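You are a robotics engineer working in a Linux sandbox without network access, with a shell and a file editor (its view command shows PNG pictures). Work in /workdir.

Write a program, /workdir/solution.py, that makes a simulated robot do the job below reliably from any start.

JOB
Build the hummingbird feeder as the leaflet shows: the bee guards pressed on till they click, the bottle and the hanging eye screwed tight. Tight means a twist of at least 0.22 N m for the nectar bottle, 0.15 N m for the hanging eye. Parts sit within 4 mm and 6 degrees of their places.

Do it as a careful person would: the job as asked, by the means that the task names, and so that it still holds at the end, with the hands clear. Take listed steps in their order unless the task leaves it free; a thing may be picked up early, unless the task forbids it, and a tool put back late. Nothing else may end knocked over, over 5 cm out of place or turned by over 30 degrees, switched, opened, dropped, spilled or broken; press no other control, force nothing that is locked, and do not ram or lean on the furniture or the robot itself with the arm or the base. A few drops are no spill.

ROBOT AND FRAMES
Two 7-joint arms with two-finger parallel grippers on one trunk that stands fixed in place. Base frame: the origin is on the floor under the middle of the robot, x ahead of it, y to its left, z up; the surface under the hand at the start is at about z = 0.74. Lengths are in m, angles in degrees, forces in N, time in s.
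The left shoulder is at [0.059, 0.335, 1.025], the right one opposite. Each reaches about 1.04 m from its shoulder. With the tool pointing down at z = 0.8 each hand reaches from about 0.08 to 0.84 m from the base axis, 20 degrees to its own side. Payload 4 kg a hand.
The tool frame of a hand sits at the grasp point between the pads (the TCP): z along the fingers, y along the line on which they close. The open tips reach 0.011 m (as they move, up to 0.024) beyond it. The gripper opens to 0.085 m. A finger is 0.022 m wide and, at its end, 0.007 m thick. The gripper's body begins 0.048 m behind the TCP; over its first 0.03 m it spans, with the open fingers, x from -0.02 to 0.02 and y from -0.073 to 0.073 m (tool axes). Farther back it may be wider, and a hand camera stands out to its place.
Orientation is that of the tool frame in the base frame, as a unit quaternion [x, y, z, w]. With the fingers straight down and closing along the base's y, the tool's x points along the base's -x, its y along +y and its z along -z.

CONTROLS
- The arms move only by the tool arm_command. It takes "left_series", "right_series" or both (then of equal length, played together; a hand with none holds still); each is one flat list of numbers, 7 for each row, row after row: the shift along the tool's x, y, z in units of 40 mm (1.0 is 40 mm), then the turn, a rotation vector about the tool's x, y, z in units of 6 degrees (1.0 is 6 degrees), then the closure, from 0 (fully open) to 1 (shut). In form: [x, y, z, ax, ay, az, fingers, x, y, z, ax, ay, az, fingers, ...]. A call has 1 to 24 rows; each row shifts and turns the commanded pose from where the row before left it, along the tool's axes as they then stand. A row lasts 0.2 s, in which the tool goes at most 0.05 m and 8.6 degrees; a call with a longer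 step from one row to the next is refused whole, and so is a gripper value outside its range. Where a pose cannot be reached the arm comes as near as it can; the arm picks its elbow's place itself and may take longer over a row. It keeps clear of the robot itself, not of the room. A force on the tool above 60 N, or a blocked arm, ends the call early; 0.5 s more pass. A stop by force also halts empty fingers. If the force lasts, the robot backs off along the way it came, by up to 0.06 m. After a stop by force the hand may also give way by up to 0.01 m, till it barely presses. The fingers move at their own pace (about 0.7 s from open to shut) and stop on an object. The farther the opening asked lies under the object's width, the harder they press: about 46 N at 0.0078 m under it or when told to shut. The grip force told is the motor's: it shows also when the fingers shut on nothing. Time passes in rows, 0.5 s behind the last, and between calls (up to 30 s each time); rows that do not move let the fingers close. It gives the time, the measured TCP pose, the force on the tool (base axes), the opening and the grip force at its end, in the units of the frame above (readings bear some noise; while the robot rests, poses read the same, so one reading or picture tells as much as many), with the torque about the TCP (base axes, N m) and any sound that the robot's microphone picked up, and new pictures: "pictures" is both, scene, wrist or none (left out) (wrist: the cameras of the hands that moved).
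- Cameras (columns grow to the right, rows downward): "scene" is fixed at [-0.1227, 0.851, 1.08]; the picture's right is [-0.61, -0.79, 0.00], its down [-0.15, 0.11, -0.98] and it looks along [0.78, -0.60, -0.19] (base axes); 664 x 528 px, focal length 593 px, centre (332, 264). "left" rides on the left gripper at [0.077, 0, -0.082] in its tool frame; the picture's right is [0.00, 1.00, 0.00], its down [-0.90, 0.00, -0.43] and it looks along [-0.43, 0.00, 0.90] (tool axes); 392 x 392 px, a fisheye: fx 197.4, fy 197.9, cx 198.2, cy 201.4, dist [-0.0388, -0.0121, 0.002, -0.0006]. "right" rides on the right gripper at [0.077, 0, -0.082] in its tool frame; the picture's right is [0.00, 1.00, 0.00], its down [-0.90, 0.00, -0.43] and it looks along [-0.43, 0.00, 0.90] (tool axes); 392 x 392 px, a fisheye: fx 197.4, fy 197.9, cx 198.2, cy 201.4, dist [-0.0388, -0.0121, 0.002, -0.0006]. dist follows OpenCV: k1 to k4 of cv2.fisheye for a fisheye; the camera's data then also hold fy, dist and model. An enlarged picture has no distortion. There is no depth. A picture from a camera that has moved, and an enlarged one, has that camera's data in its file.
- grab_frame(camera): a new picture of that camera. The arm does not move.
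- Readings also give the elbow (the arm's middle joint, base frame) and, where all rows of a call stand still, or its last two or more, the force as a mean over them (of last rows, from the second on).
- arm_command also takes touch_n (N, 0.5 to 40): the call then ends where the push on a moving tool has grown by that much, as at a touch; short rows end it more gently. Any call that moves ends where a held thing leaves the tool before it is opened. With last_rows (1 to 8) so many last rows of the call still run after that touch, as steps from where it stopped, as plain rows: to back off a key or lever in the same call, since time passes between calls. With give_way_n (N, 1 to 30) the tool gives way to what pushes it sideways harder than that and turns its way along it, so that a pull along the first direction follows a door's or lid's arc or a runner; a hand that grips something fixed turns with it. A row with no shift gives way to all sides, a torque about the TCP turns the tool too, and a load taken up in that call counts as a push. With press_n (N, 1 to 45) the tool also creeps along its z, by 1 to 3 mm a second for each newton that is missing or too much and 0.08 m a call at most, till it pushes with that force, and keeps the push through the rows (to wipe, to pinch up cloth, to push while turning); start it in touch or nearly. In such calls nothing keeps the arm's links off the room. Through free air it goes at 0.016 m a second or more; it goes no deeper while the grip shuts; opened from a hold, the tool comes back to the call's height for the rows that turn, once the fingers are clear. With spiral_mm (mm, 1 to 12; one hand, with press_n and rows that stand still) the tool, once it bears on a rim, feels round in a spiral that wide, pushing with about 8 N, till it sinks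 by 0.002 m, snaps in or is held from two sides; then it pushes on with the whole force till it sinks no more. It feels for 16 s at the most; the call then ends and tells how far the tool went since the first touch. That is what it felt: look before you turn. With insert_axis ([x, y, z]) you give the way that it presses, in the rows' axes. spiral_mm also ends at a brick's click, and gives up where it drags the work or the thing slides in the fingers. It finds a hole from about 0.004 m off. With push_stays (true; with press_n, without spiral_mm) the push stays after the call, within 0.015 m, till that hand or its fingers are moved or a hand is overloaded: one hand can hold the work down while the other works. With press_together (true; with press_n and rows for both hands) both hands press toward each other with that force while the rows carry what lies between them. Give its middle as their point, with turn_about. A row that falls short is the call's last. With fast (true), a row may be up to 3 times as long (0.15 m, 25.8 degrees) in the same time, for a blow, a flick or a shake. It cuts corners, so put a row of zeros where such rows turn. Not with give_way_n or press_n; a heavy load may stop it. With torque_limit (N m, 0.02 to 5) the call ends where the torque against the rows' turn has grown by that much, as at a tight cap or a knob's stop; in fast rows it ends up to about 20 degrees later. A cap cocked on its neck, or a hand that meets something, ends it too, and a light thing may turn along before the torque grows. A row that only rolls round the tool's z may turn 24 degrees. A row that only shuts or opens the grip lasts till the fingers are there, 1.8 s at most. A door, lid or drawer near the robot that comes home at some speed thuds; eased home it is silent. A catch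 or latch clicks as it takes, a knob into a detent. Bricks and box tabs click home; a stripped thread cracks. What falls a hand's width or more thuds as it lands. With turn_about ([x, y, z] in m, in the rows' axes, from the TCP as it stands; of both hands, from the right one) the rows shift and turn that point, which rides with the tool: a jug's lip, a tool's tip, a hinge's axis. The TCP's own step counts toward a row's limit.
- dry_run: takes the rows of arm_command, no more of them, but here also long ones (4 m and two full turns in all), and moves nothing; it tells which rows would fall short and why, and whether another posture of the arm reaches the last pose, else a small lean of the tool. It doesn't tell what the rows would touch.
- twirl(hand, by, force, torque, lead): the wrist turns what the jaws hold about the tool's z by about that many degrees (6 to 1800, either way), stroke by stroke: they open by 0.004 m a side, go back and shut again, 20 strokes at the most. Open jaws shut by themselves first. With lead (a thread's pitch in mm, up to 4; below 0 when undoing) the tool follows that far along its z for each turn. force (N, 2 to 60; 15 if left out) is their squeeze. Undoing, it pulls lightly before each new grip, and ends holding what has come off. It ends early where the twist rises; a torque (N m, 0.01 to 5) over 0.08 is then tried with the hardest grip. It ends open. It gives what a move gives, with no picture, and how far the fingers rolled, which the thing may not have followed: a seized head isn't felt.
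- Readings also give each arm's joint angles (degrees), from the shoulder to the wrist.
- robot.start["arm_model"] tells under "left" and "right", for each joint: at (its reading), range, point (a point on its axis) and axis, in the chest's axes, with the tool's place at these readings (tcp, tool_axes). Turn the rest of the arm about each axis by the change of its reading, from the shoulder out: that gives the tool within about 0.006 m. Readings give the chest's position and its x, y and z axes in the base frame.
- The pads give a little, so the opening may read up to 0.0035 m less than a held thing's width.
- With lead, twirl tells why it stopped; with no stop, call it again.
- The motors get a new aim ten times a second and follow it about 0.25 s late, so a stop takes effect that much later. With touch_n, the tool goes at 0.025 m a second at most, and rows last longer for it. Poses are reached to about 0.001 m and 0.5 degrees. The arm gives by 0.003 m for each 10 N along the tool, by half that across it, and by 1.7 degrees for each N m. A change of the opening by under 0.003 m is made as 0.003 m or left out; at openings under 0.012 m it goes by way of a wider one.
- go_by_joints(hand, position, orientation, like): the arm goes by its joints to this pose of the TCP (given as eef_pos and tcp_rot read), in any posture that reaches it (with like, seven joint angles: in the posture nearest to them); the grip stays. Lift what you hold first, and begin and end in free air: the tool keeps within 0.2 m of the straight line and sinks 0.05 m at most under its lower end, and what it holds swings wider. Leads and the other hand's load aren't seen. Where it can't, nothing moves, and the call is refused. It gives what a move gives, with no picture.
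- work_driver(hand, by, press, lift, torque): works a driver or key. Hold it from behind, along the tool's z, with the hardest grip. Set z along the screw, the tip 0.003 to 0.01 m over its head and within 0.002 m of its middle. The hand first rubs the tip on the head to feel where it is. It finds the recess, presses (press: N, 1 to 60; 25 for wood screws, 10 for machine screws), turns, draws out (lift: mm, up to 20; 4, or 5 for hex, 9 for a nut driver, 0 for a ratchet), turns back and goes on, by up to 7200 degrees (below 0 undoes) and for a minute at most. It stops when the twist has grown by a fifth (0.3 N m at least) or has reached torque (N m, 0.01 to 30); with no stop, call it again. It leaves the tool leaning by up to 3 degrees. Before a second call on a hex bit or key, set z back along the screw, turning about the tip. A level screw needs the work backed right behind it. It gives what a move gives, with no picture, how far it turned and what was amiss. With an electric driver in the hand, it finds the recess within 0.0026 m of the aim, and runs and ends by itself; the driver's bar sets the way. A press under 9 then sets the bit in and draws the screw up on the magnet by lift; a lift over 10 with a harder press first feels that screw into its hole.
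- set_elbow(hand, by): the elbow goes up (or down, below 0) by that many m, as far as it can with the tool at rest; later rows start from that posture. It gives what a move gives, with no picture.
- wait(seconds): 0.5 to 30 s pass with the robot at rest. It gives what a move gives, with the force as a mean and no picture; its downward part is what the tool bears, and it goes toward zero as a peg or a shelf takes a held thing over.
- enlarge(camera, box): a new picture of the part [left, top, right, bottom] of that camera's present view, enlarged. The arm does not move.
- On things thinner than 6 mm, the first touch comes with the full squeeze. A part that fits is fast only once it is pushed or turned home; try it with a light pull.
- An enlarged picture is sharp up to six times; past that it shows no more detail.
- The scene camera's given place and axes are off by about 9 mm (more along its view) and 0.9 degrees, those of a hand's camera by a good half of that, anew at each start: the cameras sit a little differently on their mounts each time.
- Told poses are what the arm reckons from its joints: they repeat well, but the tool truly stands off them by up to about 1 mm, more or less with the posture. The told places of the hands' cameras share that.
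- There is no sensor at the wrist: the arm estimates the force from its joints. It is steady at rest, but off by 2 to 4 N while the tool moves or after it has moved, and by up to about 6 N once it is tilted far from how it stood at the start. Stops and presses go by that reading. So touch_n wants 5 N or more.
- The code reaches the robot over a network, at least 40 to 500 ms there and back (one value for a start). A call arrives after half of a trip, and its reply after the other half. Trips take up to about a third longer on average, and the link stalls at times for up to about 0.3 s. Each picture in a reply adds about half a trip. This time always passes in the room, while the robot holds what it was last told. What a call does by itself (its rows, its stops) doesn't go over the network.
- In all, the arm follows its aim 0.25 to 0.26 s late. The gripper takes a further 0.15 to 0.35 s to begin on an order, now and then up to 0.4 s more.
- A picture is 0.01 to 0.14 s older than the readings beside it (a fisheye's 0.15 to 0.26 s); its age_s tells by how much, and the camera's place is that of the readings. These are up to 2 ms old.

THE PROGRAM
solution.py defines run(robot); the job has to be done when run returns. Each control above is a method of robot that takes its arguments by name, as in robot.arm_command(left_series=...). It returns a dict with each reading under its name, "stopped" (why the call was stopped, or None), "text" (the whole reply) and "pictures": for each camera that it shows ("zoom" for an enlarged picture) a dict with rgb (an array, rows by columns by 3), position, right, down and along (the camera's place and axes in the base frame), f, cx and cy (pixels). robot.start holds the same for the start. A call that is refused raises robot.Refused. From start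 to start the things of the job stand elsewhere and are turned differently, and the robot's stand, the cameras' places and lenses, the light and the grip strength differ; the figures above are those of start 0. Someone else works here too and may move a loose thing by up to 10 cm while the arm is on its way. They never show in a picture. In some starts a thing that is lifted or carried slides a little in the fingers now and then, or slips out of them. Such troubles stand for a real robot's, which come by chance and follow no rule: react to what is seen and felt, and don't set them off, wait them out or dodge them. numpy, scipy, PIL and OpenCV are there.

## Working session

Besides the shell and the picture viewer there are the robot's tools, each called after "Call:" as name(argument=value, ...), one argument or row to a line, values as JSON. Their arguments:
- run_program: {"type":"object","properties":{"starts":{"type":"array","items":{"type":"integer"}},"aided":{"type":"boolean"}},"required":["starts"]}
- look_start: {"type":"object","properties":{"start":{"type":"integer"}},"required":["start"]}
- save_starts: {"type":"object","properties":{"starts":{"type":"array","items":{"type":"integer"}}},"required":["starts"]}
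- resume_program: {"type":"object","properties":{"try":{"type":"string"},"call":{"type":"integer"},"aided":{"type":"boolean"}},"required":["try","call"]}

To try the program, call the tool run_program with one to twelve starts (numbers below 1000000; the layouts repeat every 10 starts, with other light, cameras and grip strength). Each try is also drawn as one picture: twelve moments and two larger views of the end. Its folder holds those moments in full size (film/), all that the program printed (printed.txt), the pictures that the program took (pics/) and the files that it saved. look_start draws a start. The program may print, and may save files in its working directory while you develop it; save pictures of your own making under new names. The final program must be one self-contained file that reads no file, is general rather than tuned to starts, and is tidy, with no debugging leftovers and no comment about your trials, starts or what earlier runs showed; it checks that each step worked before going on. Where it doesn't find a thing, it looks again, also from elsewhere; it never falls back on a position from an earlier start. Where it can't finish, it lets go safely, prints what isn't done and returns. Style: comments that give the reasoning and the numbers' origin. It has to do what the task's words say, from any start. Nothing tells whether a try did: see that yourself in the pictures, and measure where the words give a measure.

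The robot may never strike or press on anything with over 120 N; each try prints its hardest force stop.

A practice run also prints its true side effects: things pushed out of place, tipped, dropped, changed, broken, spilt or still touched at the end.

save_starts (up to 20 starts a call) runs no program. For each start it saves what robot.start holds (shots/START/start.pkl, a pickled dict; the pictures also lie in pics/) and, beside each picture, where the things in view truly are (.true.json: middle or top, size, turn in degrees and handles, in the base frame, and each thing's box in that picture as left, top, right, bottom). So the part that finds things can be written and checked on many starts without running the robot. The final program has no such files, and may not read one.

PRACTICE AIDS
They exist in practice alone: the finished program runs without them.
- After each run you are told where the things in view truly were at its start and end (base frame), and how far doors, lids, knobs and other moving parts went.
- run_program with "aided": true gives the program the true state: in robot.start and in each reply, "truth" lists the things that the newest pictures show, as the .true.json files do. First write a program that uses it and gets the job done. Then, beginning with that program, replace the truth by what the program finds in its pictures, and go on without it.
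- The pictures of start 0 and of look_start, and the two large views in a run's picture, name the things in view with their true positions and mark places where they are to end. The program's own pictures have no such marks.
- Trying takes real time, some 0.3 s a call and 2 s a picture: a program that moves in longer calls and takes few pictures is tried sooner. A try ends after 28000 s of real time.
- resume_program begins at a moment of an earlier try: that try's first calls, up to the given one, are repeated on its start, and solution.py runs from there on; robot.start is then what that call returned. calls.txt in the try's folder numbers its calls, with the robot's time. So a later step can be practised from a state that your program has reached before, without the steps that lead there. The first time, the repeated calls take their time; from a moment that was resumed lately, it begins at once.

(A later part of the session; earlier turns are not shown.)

```bash
cd /workdir; cat src/5_arm* src/6_plan*
```

```text
# -------------------------------------------------------------------- arms

class Link:
    """Passes calls to the robot and keeps its latest readings and the sounds heard."""

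    def __init__(self, robot):
        self.robot, self.readings, self.sounds = robot, robot.start, ''

    def call(self, control, **arguments):
        try:
            reply = getattr(self.robot, control)(**arguments)
        except self.robot.Refused as refusal:
            raise Trouble(f'{control} was refused: {refusal}') from None
        if 'clock' in reply:
            self.readings = reply
        self.sounds += ''.join(line for line in reply['text'].splitlines() if line.startswith('heard'))
        return reply


class Arm:
    """One arm with its hand and camera."""
    UPPER_ARM, FOREARM, HAND = 0.4208, 0.3144, 0.3095   # between the joints of robot.start['arm_model']
    FULL_OPENING = 0.0855

    def __init__(self, link, name):
        self.link, self.name = link, name
        self.side = 1 if name == 'left' else -1
        self.shoulder = np.array([0.059, 0.335 * self.side, 1.025])
        self.goal = self.pose        # rows are steps from the commanded pose, so it is reckoned along
        self.asked = self.FULL_OPENING
        self.load = self.hold = None   # the part in the fingers, and its pose in the tool's frame
        self.grasp = None              # how the fingers are set round a part, until they are clear of it again
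        self.mount = np.zeros(6)
        self.fisheye = View(link.readings['pictures'][name], self.pose, self.opening, self.mount)

    def read(self, name):
        return np.array(self.link.readings[f'{self.name}_{name}'], float)

    @property
    def pose(self):
        return Pose(self.read('eef_pos'), Rotation.from_quat(self.read('tcp_rot')).as_matrix())

    @property
    def opening(self):
        return float(self.read('opening'))

    @property
    def wrist(self):
        """The angle of the last joint."""
        return self.read('joint angles')[6]

    def holds(self, grip):
        """Whether the fingers press on something as wide as that grip."""
        return self.read('finger_force') > 4 and -grip.give < self.opening / MM - grip.width < 3

    def cloud(self):
        """Points on the hand and on its load, in the tool's frame."""
        points = hand_points(round(max(self.opening, self.asked) / MM))
        return np.vstack([points, self.hold(self.load.kind.shape.corners)]) if self.load else points

    def heading(self, point):
        return azimuth(point - self.shoulder)

    def posture(self, pose):
        """With the elbow up: the wrist's place and its three joint angles, counted as on the left arm."""
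        wrist = pose.p - self.HAND * pose.axis
        span = np.linalg.norm(wrist - self.shoulder)
        bend = np.arccos(min(1, max(-1, (self.FOREARM ** 2 + span ** 2 - self.UPPER_ARM ** 2)
                                    / (2 * self.FOREARM * span))))
        pitch = np.degrees(np.arccos((wrist[2] - self.shoulder[2]) / span) + bend)
        M = spin((0, -pitch, 0)) @ spin(-UP * self.heading(wrist)) @ pose.R * [-1, -1, 1]
        j6 = np.copysign(np.degrees(np.arccos(min(1, max(-1, M[2, 2])))), M[0, 2])
        # In a straight wrist only the sum of joints 5 and 7 counts.
        j5 = np.degrees(np.arctan(M[1, 2] / (M[0, 2] or 1e-9))) * min(1, abs(j6) / 20)
        twist = np.degrees(np.arctan2(M[1, 0] - M[0, 1], M[0, 0] + M[1, 1]))
        return wrist, j5, j6, nearest(twist - j5, 0)

    def strain(self, *poses):
        """0 if all poses are easy, 1 at the edge of what the arm can do, infinite beyond it."""
        ease = 1
        for pose in poses:
            wrist, j5, j6, j7 = self.posture(pose)
            span = np.linalg.norm(wrist - self.shoulder)
            # The arm is straight at 0.735 m, joints 6 and 7 end at 117 and 175, and the trunk has to be cleared.
            ease = min(ease, (0.722 - span) / 0.08, (span - 0.3) / 0.06, (110 - abs(j6)) / 25,
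                       (160 - max(abs(j7), abs(j5 + j7))) / 70,
                       (np.hypot(*wrist[:2]) - 0.29) / 0.06, (self.side * wrist[1] + 0.25) / 0.1)
            if ease < 0:
                return np.inf
        return 1 - ease

    def between(self, start, end):
        """Poses a row apart from start to end, rolling the way that the wrist can go."""
        ends = []
        for pose in (start, end):
            wrist, j5, _, j7 = self.posture(pose)
            lean = swing(-UP, pose.axis)
            roll = nearest(azimuth((spin(-lean) @ pose.R)[:, 0]), self.heading(wrist) - j5 - j7)
            ends.append(np.array([*pose.p, *lean[:2], roll]))
        change = ends[1] - ends[0]
        count = int(max(np.linalg.norm(change[:3]) / 0.042, np.linalg.norm(change[3:]) / 7.5)) + 1
        return [Pose(x[:3], spin((x[3], x[4], 0)) @ aim(x[5])) for x in np.linspace(*ends, count + 1)]

    def rows(self, poses, step=0.048, turn=8.4):
        """The rows, each a shift and a turn, that lead from the commanded pose through these."""
        rows = []
        for start, end in zip([self.goal, *poses], poses):
            move = start.inverse() @ end
            vector = turn_of(move.R)
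            count = int(max(np.linalg.norm(move.p) / step, np.linalg.norm(vector) / turn)) + 1
            rows += [np.append(spin(-vector * k / count) @ move.p, vector) / count for k in range(count)]
        return rows

    def series(self, rows):
        closure = 1 - self.asked / self.FULL_OPENING
        units = [0.04] * 3 + [6] * 3
        return {f'{self.name}_series': [round(float(x), 6) for row in rows for x in (*(row / units), closure)]}

    def reaches(self, poses):
        """Whether the arm, from its present posture, can follow these poses."""
        every = len(poses) // 22 + 1
        rows = self.rows(poses[::-every][::-1], 4, 360)
        return 'fall short' not in self.link.call('dry_run', **self.series(rows))['text']

    def play(self, rows, **options):
        """Plays the rows, and tells whether the touch asked for ended them."""
        for first in range(0, len(rows), 24):
            start, some = self.goal, rows[first:first + 24]
            reply = self.link.call('arm_command', **self.series(some), **options)
            for row in some:
                self.goal = self.goal @ Pose(row[:3], spin(row[3:]))
            if reply['stopped'] and "on the row's line" in reply['stopped']:
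                line = self.goal.p - start.p
                self.goal = Pose(start.p + line * (line @ (self.pose.p - start.p)) / (line @ line), self.goal.R)
                return True
            if reply['stopped'] or 'out of reach' in reply['text']:
                self.goal = self.pose
                raise Trouble(reply['stopped'] or f'the {self.name} hand fell short')
        return False

    def glide(self, *poses, step=0.048):
        """Moves through free air. The next move makes up for the error that friction leaves in this one."""
        self.play(self.rows(poses, step) + [np.zeros(6)])
        if not self.goal.near(self.pose, 0.008, 4):
            self.relax()
            raise Trouble(f'the {self.name} hand was held up')
        self.goal = self.pose

    def feel(self, end, slack, step=0.0049):
        """Goes to the pose until it touches something, and tells whether it came within the slack of it.

        The force estimate is off by up to 4 N on the move, so a touch that comes too early is tried twice.
        """
        line = end.p - self.goal.p
        for _ in range(2):
            self.play(self.rows([end], step), touch_n=6)
            if (end.p - self.pose.p) @ line < slack * np.linalg.norm(line):
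                return True
        return False

    def push(self, shift):
        """Shifts the commanded pose; against something firm the arm gives, by about 1 mm for 1.4 N."""
        self.play(self.rows([self.goal + shift]))

    def relax(self):
        """Takes all force off the tool, so that it does not jump when the fingers open."""
        self.play(self.rows([self.pose]))

    def roll(self, by, advance, rate=23):
        """Turns about the tool's z, by so much a row at the most, and advances along it meanwhile."""
        count = int(abs(by) / rate) + 1
        self.play([np.array([0, 0, advance, 0, 0, by]) / count] * count)

    def grip(self, opening):
        self.asked = opening
        self.play([np.zeros(6)])

    def jump(self, pose):
        """Goes to the pose by the joints, into the posture with the elbow up."""
        wrist, j5, j6, j7 = self.posture(pose)
        like = [-self.side * self.heading(wrist), 30, 0, 90, self.side * j5, j6, self.side * j7]
        reply = self.link.call('go_by_joints', hand=self.name, position=pose.p.tolist(), like=[float(x) for x in like],
                               orientation=Rotation.from_matrix(pose.R).as_quat().tolist())
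        self.goal = self.pose if reply['stopped'] else pose
        if reply['stopped']:
            raise Trouble(reply['stopped'])

    def viewpoint(self, point, side, tilt, distance):
        """The tool's pose from which the camera looks straight at the point."""
        R = aim(side, tilt)
        return Pose(point - R @ (np.array([0.077, 0, -0.082]) + distance * np.array([-0.43, 0, 0.9])), R)

    def picture(self, box=None):
        """A new view from this hand: the whole fisheye picture, or that box of it enlarged."""
        if box is None:
            picture = self.link.call('grab_frame', camera=self.name)['pictures'][self.name]
        else:
            picture = self.link.call('enlarge', camera=self.name, box=[int(x) for x in box])['pictures']['zoom']
        return View(picture, self.pose, self.opening, self.mount)

    def look(self, point, radius):
        """A view of that ball, enlarged if it lies within 50 degrees of the lens's axis."""
        self.fisheye.mount(self.mount)
        point = (self.fisheye.tool @ self.pose.inverse())(point)
        pixel, half = self.fisheye.project(point), max(radius * self.fisheye.scale(point), 28)
        if np.linalg.norm(pixel - self.fisheye.middle) + 1.2 * half > 170:
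            return self.picture()
        return self.picture(np.rint([*(pixel - half), *(pixel + half)]))


# ---------------------------------------------------------------- planning

HOVER = 0.06   # from this far over a grasp, the camera sees the part between the open fingers


@dataclass
class Grasp:
    arm: Arm
    part: Part
    grip: Grip
    tool: Pose
    cost: float
    style: tuple = ()    # grasps of one style differ only by a turn about the part's axis
    goal: Pose = None    # where the part goes from there ...
    seat: Pose = None    # ... and, if that is on the feeder, the same in the base's frame

    @cached_property
    def hold(self):
        return self.tool.inverse() @ self.part.pose

    @property
    def tilt(self):
        return round(float(np.degrees(np.arctan2(self.tool.R[2, 0], -self.tool.R[2, 2]))))


def pads_at(contact, side, tilt, depth, width):
    """The tool's pose that centres the pads on the contact point, with their lowest corner so far under it."""
    R, slope, sign = aim(side, tilt), np.tan(np.radians(max(abs(tilt), 0.01))), np.copysign(1, tilt)
    # At the height of the contact a pad, 22 mm wide, reaches this far behind and ahead of its corner.
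    behind = depth * slope
    ahead = min(depth / slope, 0.022 * np.hypot(1, slope) - behind)
    corner = contact - UP * depth - level(side) * sign * (ahead - behind) / 2
    return Pose(corner + R @ [0.011 * sign, 0, -fingertip(width)], R)


def reach(tilt):
    """How far from its shoulder a hand works at ease on the table: 0.66 m, and more as its fingers tilt outward."""
    return 0.66 + Arm.HAND * np.sin(np.radians(tilt))


def withdrawn(tool, kind):
    """Where the fingers are clear of that kind of part: straight up, or back along themselves if they lie flat."""
    return tool + (UP * 0.04 if tool.lean > 140 else -tool.axis * (0.035 + kind.shape.radius / 2))


class Planner:
    """Chooses grasps, places and ways that the arms can reach and that keep clear of everything."""

    def __init__(self, room, fitter, helper):
        self.room, self.fitter, self.helper = room, fitter, helper   # the fitter is the arm that mounts the parts
        self.random, self.doubt = np.random.default_rng(0), 0

    def whim(self):
        """A random cost that grows with each failure, so that the next try goes about it differently."""
        return min(0.3 * self.doubt, 1.2) * self.random.random()

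    def crowding(self, *parts):
        """A function that tells the cost of how near the hand comes to things other than these parts."""
        tiers = [(cost, self.room.relief(margin, self.room.others(*parts)))
                 for margin, cost in ((0.012, 0), (0.005, 0.25), (0.0025, 1))]

        def cost(opening, *tools):
            points = np.vstack([tool(hand_points(opening)) for tool in tools])
            return next((cost for cost, relief in tiers if self.room.headroom(relief, points) > 0), np.inf)
        return cost

    def route(self, arm, end):
        """Poses that lead straight up, in an arch over everything on the way, and straight down to the end."""
        poses, cloud = arm.between(arm.goal, end), arm.cloud()
        # The margin exceeds half the step between the poses. The floor clears a lying bottle that was not seen.
        relief = np.maximum(self.room.relief(0.028, self.room.others(arm.load)), TABLE + 0.046)
        heights = np.array([pose.p[2] + max(0, 0.014 - self.room.headroom(relief, pose(cloud))) for pose in poses])
        for _ in range(len(poses) ** 2):
            heights[1:-1] = np.maximum(heights[1:-1], (heights[:-2] + heights[2:]) / 2)
        poses = [Pose(pose.p * FLAT + UP * height, pose.R) for pose, height in zip(poses, heights)]
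        return poses + [end] * int(heights[-1] > end.p[2] + MM)

    def raised(self, arm, pose):
        """The pose, raised as far as needed to keep the hand well clear."""
        relief = self.room.relief(0.03, self.room.others(arm.load))
        return pose + UP * max(0, 0.02 - self.room.headroom(relief, pose(arm.cloud())))

    def vantage(self, arm, point, distance):
        """An easy pose from which to look down on the point."""
        poses = [self.raised(arm, arm.viewpoint(point, arm.heading(point) + side, tilt, distance))
                 for side in (0, -40, 40) for tilt in (25, 5, 45)]
        return min(poses, key=lambda pose: arm.strain(pose) + self.whim())

    def grasps(self, arm, part, more_tilts):
        pose, floor = part.pose, part.floor
        if pose.lean < 20:
            grip = part.kind.carry if more_tilts and part.kind.carry else part.kind.upright
            grips, sides, tilts = [grip], pose.yaw + grip.first + np.arange(0, 360, grip.step), grip.tilts + more_tilts
        else:
            # The fingers close across the axis and lean so that they end up leaning as much the other way.
            grips, tilts = part.kind.lying, (45, 57, 35, 20, 0, -15, -30)
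            sides = azimuth(pose.axis) + np.arange(0, 360, 180 if pose.lean < 170 else 30)
        for grip, (k, side), (rank, tilt) in product(grips, enumerate(sides), enumerate(tilts)):
            # A ring is taken by its left and right wall in turn, which keeps the perch's spokes out of the way.
            contact = pose(UP * grip.at * MM) - (-1) ** k * grip.aside * MM * level(side - 90)
            square = pads_at(contact, side, tilt, min(grip.depth * MM, contact[2] - floor - MM), grip.width * MM)
            for bank in grip.banks:
                tool = square.turned(level(side) * bank, contact)
                elsewhere = not arm.goal.near(tool + UP * HOVER, 0.02, 10)
                cost = (0.15 * rank + grips.index(grip) + abs(bank) / 5 + arm.strain(tool, tool + UP * (HOVER + 0.01))
                        + elsewhere * (0.4 + self.whim()))
                if cost < np.inf:
                    yield Grasp(arm, part, grip, tool, cost, (tilt, bank, k % 2, grip))

    def choose(self, arms, parts, onward, more_tilts=()):
        """The best grasp of one of these parts, counting the cost of the best goal that onward() gives for it."""
        options = [grasp for arm in arms for part in parts for grasp in self.grasps(arm, part, more_tilts)]
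        crowding = {part: self.crowding(part) for part in parts}
        own = {part: self.room.relief(0.003, [part]) for part in parts}
        best, ahead = None, {}
        for grasp in sorted(options, key=lambda grasp: grasp.cost):
            if best and grasp.cost > best.cost:
                break
            points = hand_points(grasp.grip.wide)
            if self.room.headroom(own[grasp.part], grasp.tool(points[points[:, 2] < -0.047])) < 0:
                continue
            grasp.cost += crowding[grasp.part](grasp.grip.wide, grasp.tool)
            style = (grasp.arm, grasp.style)
            if grasp.cost < np.inf and style not in ahead:
                ahead[style] = onward(grasp, crowding[grasp.part], best.cost - grasp.cost if best else np.inf)
            grasp.cost += ahead.get(style, 0)
            if grasp.cost < (best.cost if best else np.inf):
                best = grasp
        return best if best and onward(best, crowding[best.part]) < np.inf else None

    def next_move(self, parts):
        """Takes one of the parts to the feeder, or else to where that can be done."""
        upright = [part for part in parts if part.pose.lean < 20]
        return self.choose([self.fitter], upright, self.onto_feeder) or self.relocation(parts)

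    def relocation(self, parts):
        """Takes one of the parts to a free place, with either hand and leaning far out if need be."""
        for part in sorted(parts, key=lambda part: apart(part.middle, self.fitter.shoulder) + 0.3 * self.whim()):
            grasp = self.choose([self.fitter, self.helper], [part], self.onto_table, (32, 45, 55))
            if grasp:
                return grasp
        return None

    def in_place(self, parts):
        return self.choose([self.fitter], parts, lambda *_: 0)

    def berth(self, distance=0.64):
        """Where the feeder stands once it is drawn to within that distance of the fitter's shoulder."""
        place = self.room.one(BASE_KIND).pose.p
        return place - level(self.fitter.heading(place)) * max(0, apart(place, self.fitter.shoulder) - distance)

    def off_berth(self, points):
        """How far the points lie outside the ring, where the feeder stands or is to stand."""
        places = np.linspace(self.room.one(BASE_KIND).pose.p, self.berth(), 4)
        return np.linalg.norm((points[:, None] - places) * FLAT, axis=-1).min(axis=1) - RING_RADIUS

    def in_berth(self, part):
        # The bottle can be taken from one direction only, and then wants room for a finger.
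        return part.floor < TABLE + 0.005 and self.off_berth(part.points).min() < (0.03 if part.kind is BOTTLE_KIND else 0.01)

    def free_seats(self, kind):
        """The places on the base that still want a part of that kind."""
        places = [POST_CIRCLE * level(72 * k) for k in range(5)] if kind.count == 5 else [np.zeros(3)]
        return [Pose(place + UP * kind.fitting.seat * MM) for place in places
                if all(apart(place, part.seat.p) > 0.02 for part in self.room.mounted(kind))]

    def onto_feeder(self, grasp, crowding, limit=np.inf):
        """Gives the grasp its best seat, and tells the cost of that if it is under the limit."""
        arm, kind, base = grasp.arm, grasp.part.kind, self.room.one(BASE_KIND).pose
        fitting, best = kind.fitting, limit
        low, high = (UP * (height - fitting.seat) * MM for height in (fitting.entered - 4, fitting.clear + 10))
        for place in self.free_seats(kind):
            # Spokes go in line with the posts, and a petal points outward; the other parts may face any way.
            for turn in range(0, 360, 72 if kind.shape.period == 72 else 15):
                seat = Pose(place.p, spin(UP * turn))
                tool = base @ seat @ grasp.hold.inverse()
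                cost = arm.strain(tool + low, tool + high) + self.whim()
                if cost < best:
                    cost += crowding(fitting.release, tool + low)
                if cost < best:
                    best, grasp.seat, grasp.goal = cost, seat, base @ seat
        return best if best < limit else np.inf

    def spots(self, arm, part):
        """The best free places on the table for that part, each with its cost."""
        room, radius = self.room, np.linalg.norm(part.kind.shape.corners * FLAT, axis=1).max()
        places = room.grid(12).reshape(-1, 3)
        gap, edge = (cv2.distanceTransform(np.uint8(mask), cv2.DIST_L2, 5)[room.cells(places)] * room.CELL - radius
                     for mask in (room.relief(0, room.others(part)) < TABLE + MM, room.top))
        from_fitter, from_helper, from_part = (np.linalg.norm((places - point) * FLAT, axis=1)
                                               for point in (self.fitter.shoulder, self.helper.shoulder, part.middle))
        good = ((gap > 0.015) & (edge > 0.04) & (self.off_berth(places) > radius + 0.04)
                & (from_fitter < reach(part.kind.upright.tilts[0] if part.pose.lean < 20 else 40)))
        tall = part.kind.shape.middle[2]   # a tall part is in the way of the hand farther off
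        cost = (np.abs(from_fitter - 0.56) / 0.25 + from_part / 0.6
                + ramp(-gap, -0.06 - tall, -0.015) * (1 + 25 * tall) + ramp(-edge, -0.11, -0.04))
        if arm is self.fitter:   # the little space that both hands reach is kept free for handing parts over
            cost += 0.5 * (from_helper < 0.7) + np.maximum(from_fitter - 0.62, 0) / 0.1
        else:
            cost += np.maximum(from_helper - 0.62, 0) / 0.1
        spots = []
        for entry in sorted(zip(cost[good], places[good]), key=lambda entry: entry[0]):
            if len(spots) < 24 and all(apart(entry[1], place) > 0.045 for _, place in spots):
                spots.append(entry)
        return spots

    def righting(self, grip, pose, crowding):
        """The cost of standing a part up that lies at that pose. The helper would have to do it on the spot."""
        side, tilt = azimuth(-pose.axis), 45 if pose.lean < 95 else 57
        before = pads_at(pose(UP * grip.at * MM), side, tilt, grip.depth * MM, grip.width * MM)
        after = Pose(pose.p * FLAT + UP * TABLE, spin(swing(pose.axis, UP)) @ pose.R) @ pose.inverse() @ before
        for extra, arm, tools in ((0, self.fitter, [before]), (1, self.helper, [before, after])):
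            cost = arm.strain(before + UP * HOVER, *tools)
            if cost < np.inf:
                return extra + cost + crowding(grip.wide, *tools)
        return np.inf

    def onto_table(self, grasp, crowding, limit=np.inf):
        """Gives the grasp a goal on the table from which the fitter can go on, and tells the cost of that."""
        arm, part, best = grasp.arm, grasp.part, limit
        shape, axis = part.kind.shape, part.pose.axis
        lean = np.degrees(np.arctan2(-axis @ level(grasp.tool.yaw), axis[2]))
        lean = np.copysign(180, grasp.tilt) if abs(lean) > 170 else lean
        # A part on its head is righted in two goes. One that cannot be righted is laid so that it can be.
        ways = [(0, lean if abs(lean) < 110 else np.copysign(100, lean))] + [(4, 0)] * int(20 < abs(lean) < 170)
        stances = [(cost, shape.lying_as(aim(side, grasp.tilt - turn) @ grasp.hold.R, np.zeros(3), TABLE))
                   for cost, turn in ways for side in range(0, 360, 20)]
        stances = [(cost, goal, goal @ grasp.hold.inverse()) for cost, goal in stances]
        stances = [entry for entry in stances if entry[2](hand_points(grasp.grip.wide))[:, 2].min() > TABLE]
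        near = self.room.relief(0.01, self.room.others(part))
        for (place_cost, place), (way_cost, goal, tool) in product(self.spots(arm, part), stances):
            goal, tool, cost = goal + place * FLAT, tool + place * FLAT, place_cost + way_cost + self.whim()
            if goal.lean < 20 and apart(place, self.fitter.shoulder) > reach(part.kind.upright.tilts[0]):
                continue
            if cost < best:
                cost += arm.strain(tool, tool + UP * HOVER, withdrawn(tool, part.kind))
            if cost < best and goal.lean > 20:
                cost += self.righting(part.kind.lying[0], goal, crowding)
            if cost < best:
                cost += crowding(grasp.grip.wide, tool, withdrawn(tool, part.kind))
            if cost < best and self.room.headroom(near, goal(shape.corners)) > -MM:
                best, grasp.seat, grasp.goal = cost, None, goal
        return best if best < limit else np.inf

    def anchor(self, arm, kind):
        """The best grasp of a mounted part of that kind by which to hold the whole feeder."""
        grip, centre, options = kind.anchor, self.room.one(BASE_KIND).pose.p, []
        for part in self.room.mounted(kind):
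            contact, crowding = part.pose(UP * grip.at * MM), self.crowding(part)
            sides = [azimuth(centre - contact)] if kind.count > 1 else arm.heading(centre) + np.arange(-60, 61, 12)
            for side, (rank, tilt) in product(sides, enumerate(grip.tilts)):
                tool = pads_at(contact, side, tilt, grip.depth * MM, grip.width * MM)
                tools = (tool, withdrawn(tool, kind))
                cost = (0.5 * rank + abs(nearest(side - arm.heading(centre), 0)) / 90 + arm.strain(*tools)
                        + crowding(grip.wide, *tools) + self.whim())
                options.append(Grasp(arm, part, grip, tool, cost))
        best = min(options, key=lambda grasp: grasp.cost)
        return best if best.cost < np.inf else None
```

```bash
cd /workdir; sed -n 1,330p src/7_job.py
```

```text
# ---------------------------------------------------------------- handling

class Hands:
    """Finding, taking and putting down. The left hand mounts; the right one fetches from afar and holds."""
    # Four enlargements that together cover the table in front of a hand, in fisheye pixels.
    TILES = [(79, 116, 208, 253), (93, 43, 207, 134), (188, 116, 318, 253), (190, 43, 304, 134)]

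    def __init__(self, robot):
        self.link, self.room = Link(robot), Room()
        self.left, self.right = Arm(self.link, 'left'), Arm(self.link, 'right')
        self.plan = Planner(self.room, self.left, self.right)

    @property
    def base(self):
        return self.room.one(BASE_KIND)

    def go(self, arm, end):
        if arm.goal.near(end, 0.015, 12):
            if not arm.goal.near(end, 0.0025, 2):
                arm.glide(end)
            return
        way = self.plan.route(arm, end)
        if not arm.reaches(way):
            # A stop in free air, with the elbow up and the wrist unwound, opens most ways.
            hub = Pose(np.array([0.46, 0.33 * arm.side, 1.05]), aim(0, 10))
            ways = [self.plan.route(arm, hub)] + [[arm.goal + UP * rise] for rise in (0.25, 0.15, 0.08)]
            way = next(filter(arm.reaches, ways), None)
            if way:
                arm.glide(*way)
                arm.jump(hub)
            way = self.plan.route(arm, end)
            if not arm.reaches(way):
                raise Trouble(f'the {arm.name} hand finds no way')
        arm.glide(*way)

    def park(self, arm):
        self.go(arm, Pose(np.array([0.4, 0.56 * arm.side, 1.0]), aim(20 * arm.side)))

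    def travel(self, arm, end):
        """Goes there once the other hand, unless it holds something, is out of the way."""
        other = self.right if arm is self.left else self.left
        if other.grasp is None:
            self.park(other)
        self.go(arm, end)

    def scan(self, arm):
        return [arm.picture(box) for box in self.TILES] + [arm.picture()]

    def take_in(self, views):
        for view in views:
            self.room.chart(view)
        for view in sorted(views, key=lambda view: view.lens is not None):   # the sharp ones first
            self.room.notice(view)

    def survey(self):
        """Maps the table and corrects the places of both hand cameras."""
        self.room.forget()
        self.left.jump(lookout(0.5, 0.42))
        self.right.jump(lookout(0.5, -0.2))
        views = {arm: self.scan(arm) for arm in (self.left, self.right)}
        self.take_in(views[self.left] + views[self.right])
        self.calibrate(self.right)
        self.travel(self.left, lookout(0.5, 0.14))
        views[self.left] += self.scan(self.left)
        self.take_in(views[self.left][-5:])
        self.calibrate(self.left)
        self.room.forget()
        for arm, seen in views.items():
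            for view in seen:
                view.mount(arm.mount)
        self.take_in(views[self.left] + views[self.right])
        self.find(BASE_KIND)
        self.base.seat = Pose(np.zeros(3))

    def calibrate(self, arm):
        """Sees one flat part from near and far and from opposite sides; only the true mount makes them agree."""
        marks = [part for part in self.room.loose(FLOWER_KIND) + self.room.loose(GASKET_KIND) if part.pose.lean < 20]
        marks.sort(key=lambda part: abs(apart(part.middle, arm.shoulder) - 0.5) + 0.08 * (part.kind is GASKET_KIND))
        for mark in marks:
            shape, heading = mark.kind.shape, arm.heading(mark.middle)
            poses = [self.plan.raised(arm, arm.viewpoint(mark.middle + aside * level(heading), heading + side, 0, far))
                     for side, far, aside in ((-90, 0.27, 0.05), (-90, 0.15, 0), (90, 0.15, 0), (90, 0.27, -0.07))]
            if arm.strain(*poses) == np.inf:
                continue
            views = [arm.look(mark.middle, 0.06)]
            for pose in poses:
                self.go(arm, pose)
                views.append(arm.look(mark.middle, 0.04))
            # An error along the camera's axis makes the mark look higher or lower than it is.
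            turns, spread = range(0, 72, 12) if shape.period else (0,), [0.02, 0.02, 0.015, 0, 0, 15]
            fits = [fit(view, shape, mark.pose, 0.022, turns, spread) for view in views]
            fits, mount = [found for found in fits if found.support > 0.45], arm.mount
            if len(fits) < 4:
                self.room.notice(arm.picture())
                continue
            pose = Pose(fits[-1].pose.p * FLAT + UP * mark.floor, fits[-1].pose.R)
            for _ in range(3):
                mount, pose, miss = calibrate([found.edges for found in fits], pose, mount)
                fits = [fit(found.edges.view, shape, pose, 0.003) for found in fits]
                fits = [found for found in fits if found.support > 0.4]
                if len(fits) < 4:
                    break
            if len(fits) >= 4 and miss < 1.5:
                arm.mount = mount
                return
        raise Trouble(f'the {arm.name} camera could not be checked')

    def find(self, kind):
        """The loose parts of that kind. If none is known, both hands look over the table from ever new places."""
        for x, y in product((0.52, 0.63), (0.14, 0.45, -0.15, -0.4)):
            if self.room.loose(kind):
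                break
            arm = self.left if y > 0 else self.right
            self.travel(arm, lookout(x, y + 0.08 * self.plan.whim()))
            self.take_in(self.scan(arm))
        parts = self.room.loose(kind)
        if not parts:
            raise Trouble(f'no {kind.name} is to be seen')
        return [part for part in parts if part.floor > TABLE + 0.005] or parts   # first what lies on the feeder

    def overlook(self, point):
        """Looks at that place and round it from higher up."""
        arm = self.left if apart(point, self.left.shoulder) < apart(point, self.right.shoulder) + 0.2 else self.right
        self.travel(arm, self.plan.vantage(arm, point, 0.3))
        if apart(point, self.base.pose.p) < 0.2:
            self.track(arm)
        self.room.notice(arm.look(point, 0.14))
        self.room.notice(arm.picture())

    def locate(self, arm, reach=0.012):
        """Finds the feeder in a new picture, by its ring once that is on, and tells whether it did."""
        guide = (self.room.mounted(RING_KIND) or [self.base])[0]
        view = arm.look(guide.middle, guide.kind.shape.radius + reach)
        if arm.load:
            view.hide(arm.load.kind.shape, arm.pose @ arm.hold)
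        for part in self.room.mounted(BOTTLE_KIND, MOAT_KIND):
            view.hidden |= view.paint(part.kind.shape.pieces, part.pose, 2)
        found = fit(view, guide.kind.shape, guide.pose, reach, range(-36, 36, 6))
        if found.support < 0.45 or found.seen < 40:
            return False
        self.room.move_base(found.pose @ guide.seat.inverse())
        return True

    def track(self, arm):
        """Finds the feeder from where the hand is, or else from higher up and as far off as it may have been moved."""
        if not self.locate(arm):
            self.go(arm, self.plan.vantage(arm, self.base.middle, 0.3))
            self.locate(arm, 0.11)
            if not self.locate(arm, 0.02):
                raise Trouble('the feeder is not where it was')

    def confirm(self, arm, part):
        """Measures the part from close by, and notes whatever else has changed round it."""
        kind = part.kind
        if part.floor > TABLE + 0.005:
            self.track(arm)
        self.room.notice(arm.picture())
        if part in self.room.parts:
            view = arm.look(part.middle, kind.shape.radius + 0.015)
            if part.seat is not None:
                found = fit(view, kind.face(part.pose), part.pose, 0.004, range(-90, 90, 15))
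            else:
                # A long part that lies half under the hand could be taken the wrong way round afresh.
                known = fit(view, kind.shape, part.pose, 0.01) if kind.leans[0] and part.pose.lean > 20 else Fit(None)
                found = identify(view, kind, view.project(part.middle), part.floor, 0.012, known)
            if found.support > 0.3:
                part.pose, part.sharpness = found.pose, view.scale(part.middle)
                return
            if part.seat is None:
                self.room.parts.remove(part)
        raise Trouble(f'the {kind.name} is not where it was seen')

    def take(self, parts, decide):
        """Takes one of the parts as decide() plans it, before and after a close look. Gives the grasp, or None."""
        grasp = decide(parts)
        for _ in range(4):
            if grasp is None:
                return None
            arm, part, planned = grasp.arm, grasp.part, grasp.tool
            arm.asked = grasp.grip.wide * MM
            self.travel(arm, planned + UP * HOVER)
            self.confirm(arm, part)
            grasp = decide([part])
            if grasp and grasp.arm is arm and grasp.tool.near(planned, 0.012, 12):
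                self.close(grasp, grasp.tool + UP * HOVER)
                arm.load, arm.hold = part, arm.pose.inverse() @ part.pose
                arm.hold.p[1] = grasp.hold.p[1]   # the fingers centre it
                return grasp
        raise Trouble(f'the {part.kind.name} looks different each time')

    def close(self, grasp, start):
        """Feels its way from the start to the grasp and shuts the fingers."""
        arm, name = grasp.arm, grasp.part.kind.name
        arm.asked = grasp.grip.wide * MM
        self.travel(arm, start)
        if abs(arm.opening - arm.asked) > 0.004:
            arm.grip(arm.asked)
        arm.grasp = grasp
        if not arm.feel(grasp.tool, 0.003):
            raise Trouble(f'the fingers met something on their way to the {name}')
        arm.grip(grasp.grip.tight * MM)
        if not arm.holds(grasp.grip):
            raise Trouble(f'the fingers missed the {name}')

    def let_go(self, arm):
        """Opens the fingers and draws them back."""
        grip, part = arm.grasp.grip, arm.grasp.part
        on_feeder = part.seat is not None and grip is part.kind.upright
        arm.relax()
        arm.load = None
        arm.grip((part.kind.fitting.release if on_feeder else grip.wide) * MM)
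        arm.grasp = None
        arm.glide(withdrawn(arm.goal, part.kind))

    def set_down(self, grasp):
        arm, part = grasp.arm, grasp.part
        tool = grasp.goal @ arm.hold.inverse()
        self.travel(arm, tool + UP * 0.015)
        arm.feel(tool + -UP * 0.004, 0.007, 0.004)
        lean = min(part.kind.leans, key=lambda lean: abs(lean - grasp.goal.lean))
        yaw = azimuth(grasp.goal.axis) if lean else grasp.goal.yaw
        part.pose, part.sharpness = part.kind.shape.resting(grasp.goal(part.kind.shape.middle), TABLE, lean, yaw), 0
        self.let_go(arm)

    def free(self, arm):
        """Gets the hand empty and clear, whatever it was doing. A loose part goes back on the table."""
        part = arm.load
        if part and part.seat is None:
            if not arm.holds(arm.grasp.grip):
                self.room.parts.remove(part)   # it fell, and has to be found anew
                arm.load = None
            else:
                part.pose = arm.pose @ arm.hold
                grasp = Grasp(arm, part, arm.grasp.grip, arm.pose, 0)
                if self.plan.onto_table(grasp, self.plan.crowding(part)) < np.inf:
                    return self.set_down(grasp)
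                arm.feel(arm.goal + -UP * (part.floor - TABLE + 0.005), np.inf)
                part.pose = arm.pose @ arm.hold
        if arm.grasp:
            self.let_go(arm)

    def recover(self):
        """Frees both hands and looks at the place where the step went wrong."""
        busy = min((self.left, self.right), key=lambda arm: (arm.grasp is None, arm.pose.p[2]))
        place = busy.pose.p * FLAT + UP * TABLE
        for arm in (self.right, self.left):
            for _ in range(4):
                with suppress(Trouble):
                    self.free(arm)
                    break
        if self.left.grasp is None and self.right.grasp is None and self.room.mounted(BASE_KIND):
            with suppress(Trouble):
                self.overlook(place)


def lookout(x, y):
    return Pose(np.array([x, y, 1.04]), aim(0, 25))


# --------------------------------------------------------------------- job

@dataclass(frozen=True)
class Thread:
    pitch: float
    angle: float     # from the first touch to the seat
    steps: tuple     # degrees between two torque readings, while it is far from tight and when it is nearly so
    anchor: Kind     # the part by which the other hand holds the feeder


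# Held by a guard the feeder gives some 70 degrees for each N m; held by the bottle it is far stiffer.
THREADS = {BOTTLE_KIND: Thread(0.003, 720, (5, 2), GUARD_KIND), EYE_KIND: Thread(0.001, 1440, (1.5, 0.5), BOTTLE_KIND)}
# 0.22 and 0.15 N m are asked. Friction in the joints puts an arm's reading off by up to 0.2 N m.
TWIST = 0.42


class Job(Hands):
    PATIENCE = 9   # failures in a row before it gives up
    # For a part that stands on the rim, in mm; the narrowest holes take their post from 0.7 mm off.
    NUDGES = [(0, 0), (-1, 0), (1, 0), (0, 1), (0, -1), (0, 0)]

    def build(self):
        """Works through the leaflet, and gives the kinds of part that are not done."""
        steps = {BASE_KIND: self.begin, RING_KIND: self.fit_ring, GASKET_KIND: self.fit_gasket,
                 FLOWER_KIND: self.fit_flower, GUARD_KIND: self.fit_guard, BOTTLE_KIND: self.fit_bottle,
                 MOAT_KIND: self.fit_moat, EYE_KIND: self.fit_eye}
        most = 0
        while True:
            undone = [kind for kind in steps if self.room.wants(kind)]
            if not undone or self.plan.doubt >= self.PATIENCE or self.left.grasp or self.right.grasp:
                return undone
            try:
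                steps[undone[0]]()
            except Trouble as trouble:
                print(f'{undone[0].name}: {trouble}')
                self.plan.doubt += 1
                self.recover()
            # Once all parts of a kind are on, any other of that kind was a mistaken sighting.
            self.room.parts = [part for part in self.room.parts if part.seat is not None or self.room.wants(part.kind)]
            done = sum(part.done for part in self.room.parts)
            if done > most:
                most, self.plan.doubt = done, 0

    def begin(self):
        self.survey()
        self.base.done = True

    def relocate(self, parts):
        """Moves one of these parts to a free place on the table."""
        grasp = self.take(parts, self.plan.relocation)
        if grasp is None:
            raise Trouble('a part that is in the way cannot be moved')
        self.set_down(grasp)

    def fetch(self, kind):
        """Gets a part of that kind into the left hand, upright and fit for a seat, and gives the grasp."""
        for _ in range(6):
            parts = self.find(kind)
            grasp = self.take(parts, self.plan.next_move)
            if grasp is None:   # they are hemmed in, or the space between the hands is taken
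                places = [part.middle for part in parts] + [np.array([0.6, 0])]
                self.relocate([other for other in self.room.loose() if other not in parts and
                               min(apart(other.middle, place) for place in places) < other.kind.shape.radius + 0.1])
            elif grasp.seat is None:
                self.set_down(grasp)
            else:
                return grasp
        raise Trouble('it cannot be brought to the feeder')

    def make_room(self):
        """Clears the table where the feeder stands and where it is to stand, as far out as its ring."""
```

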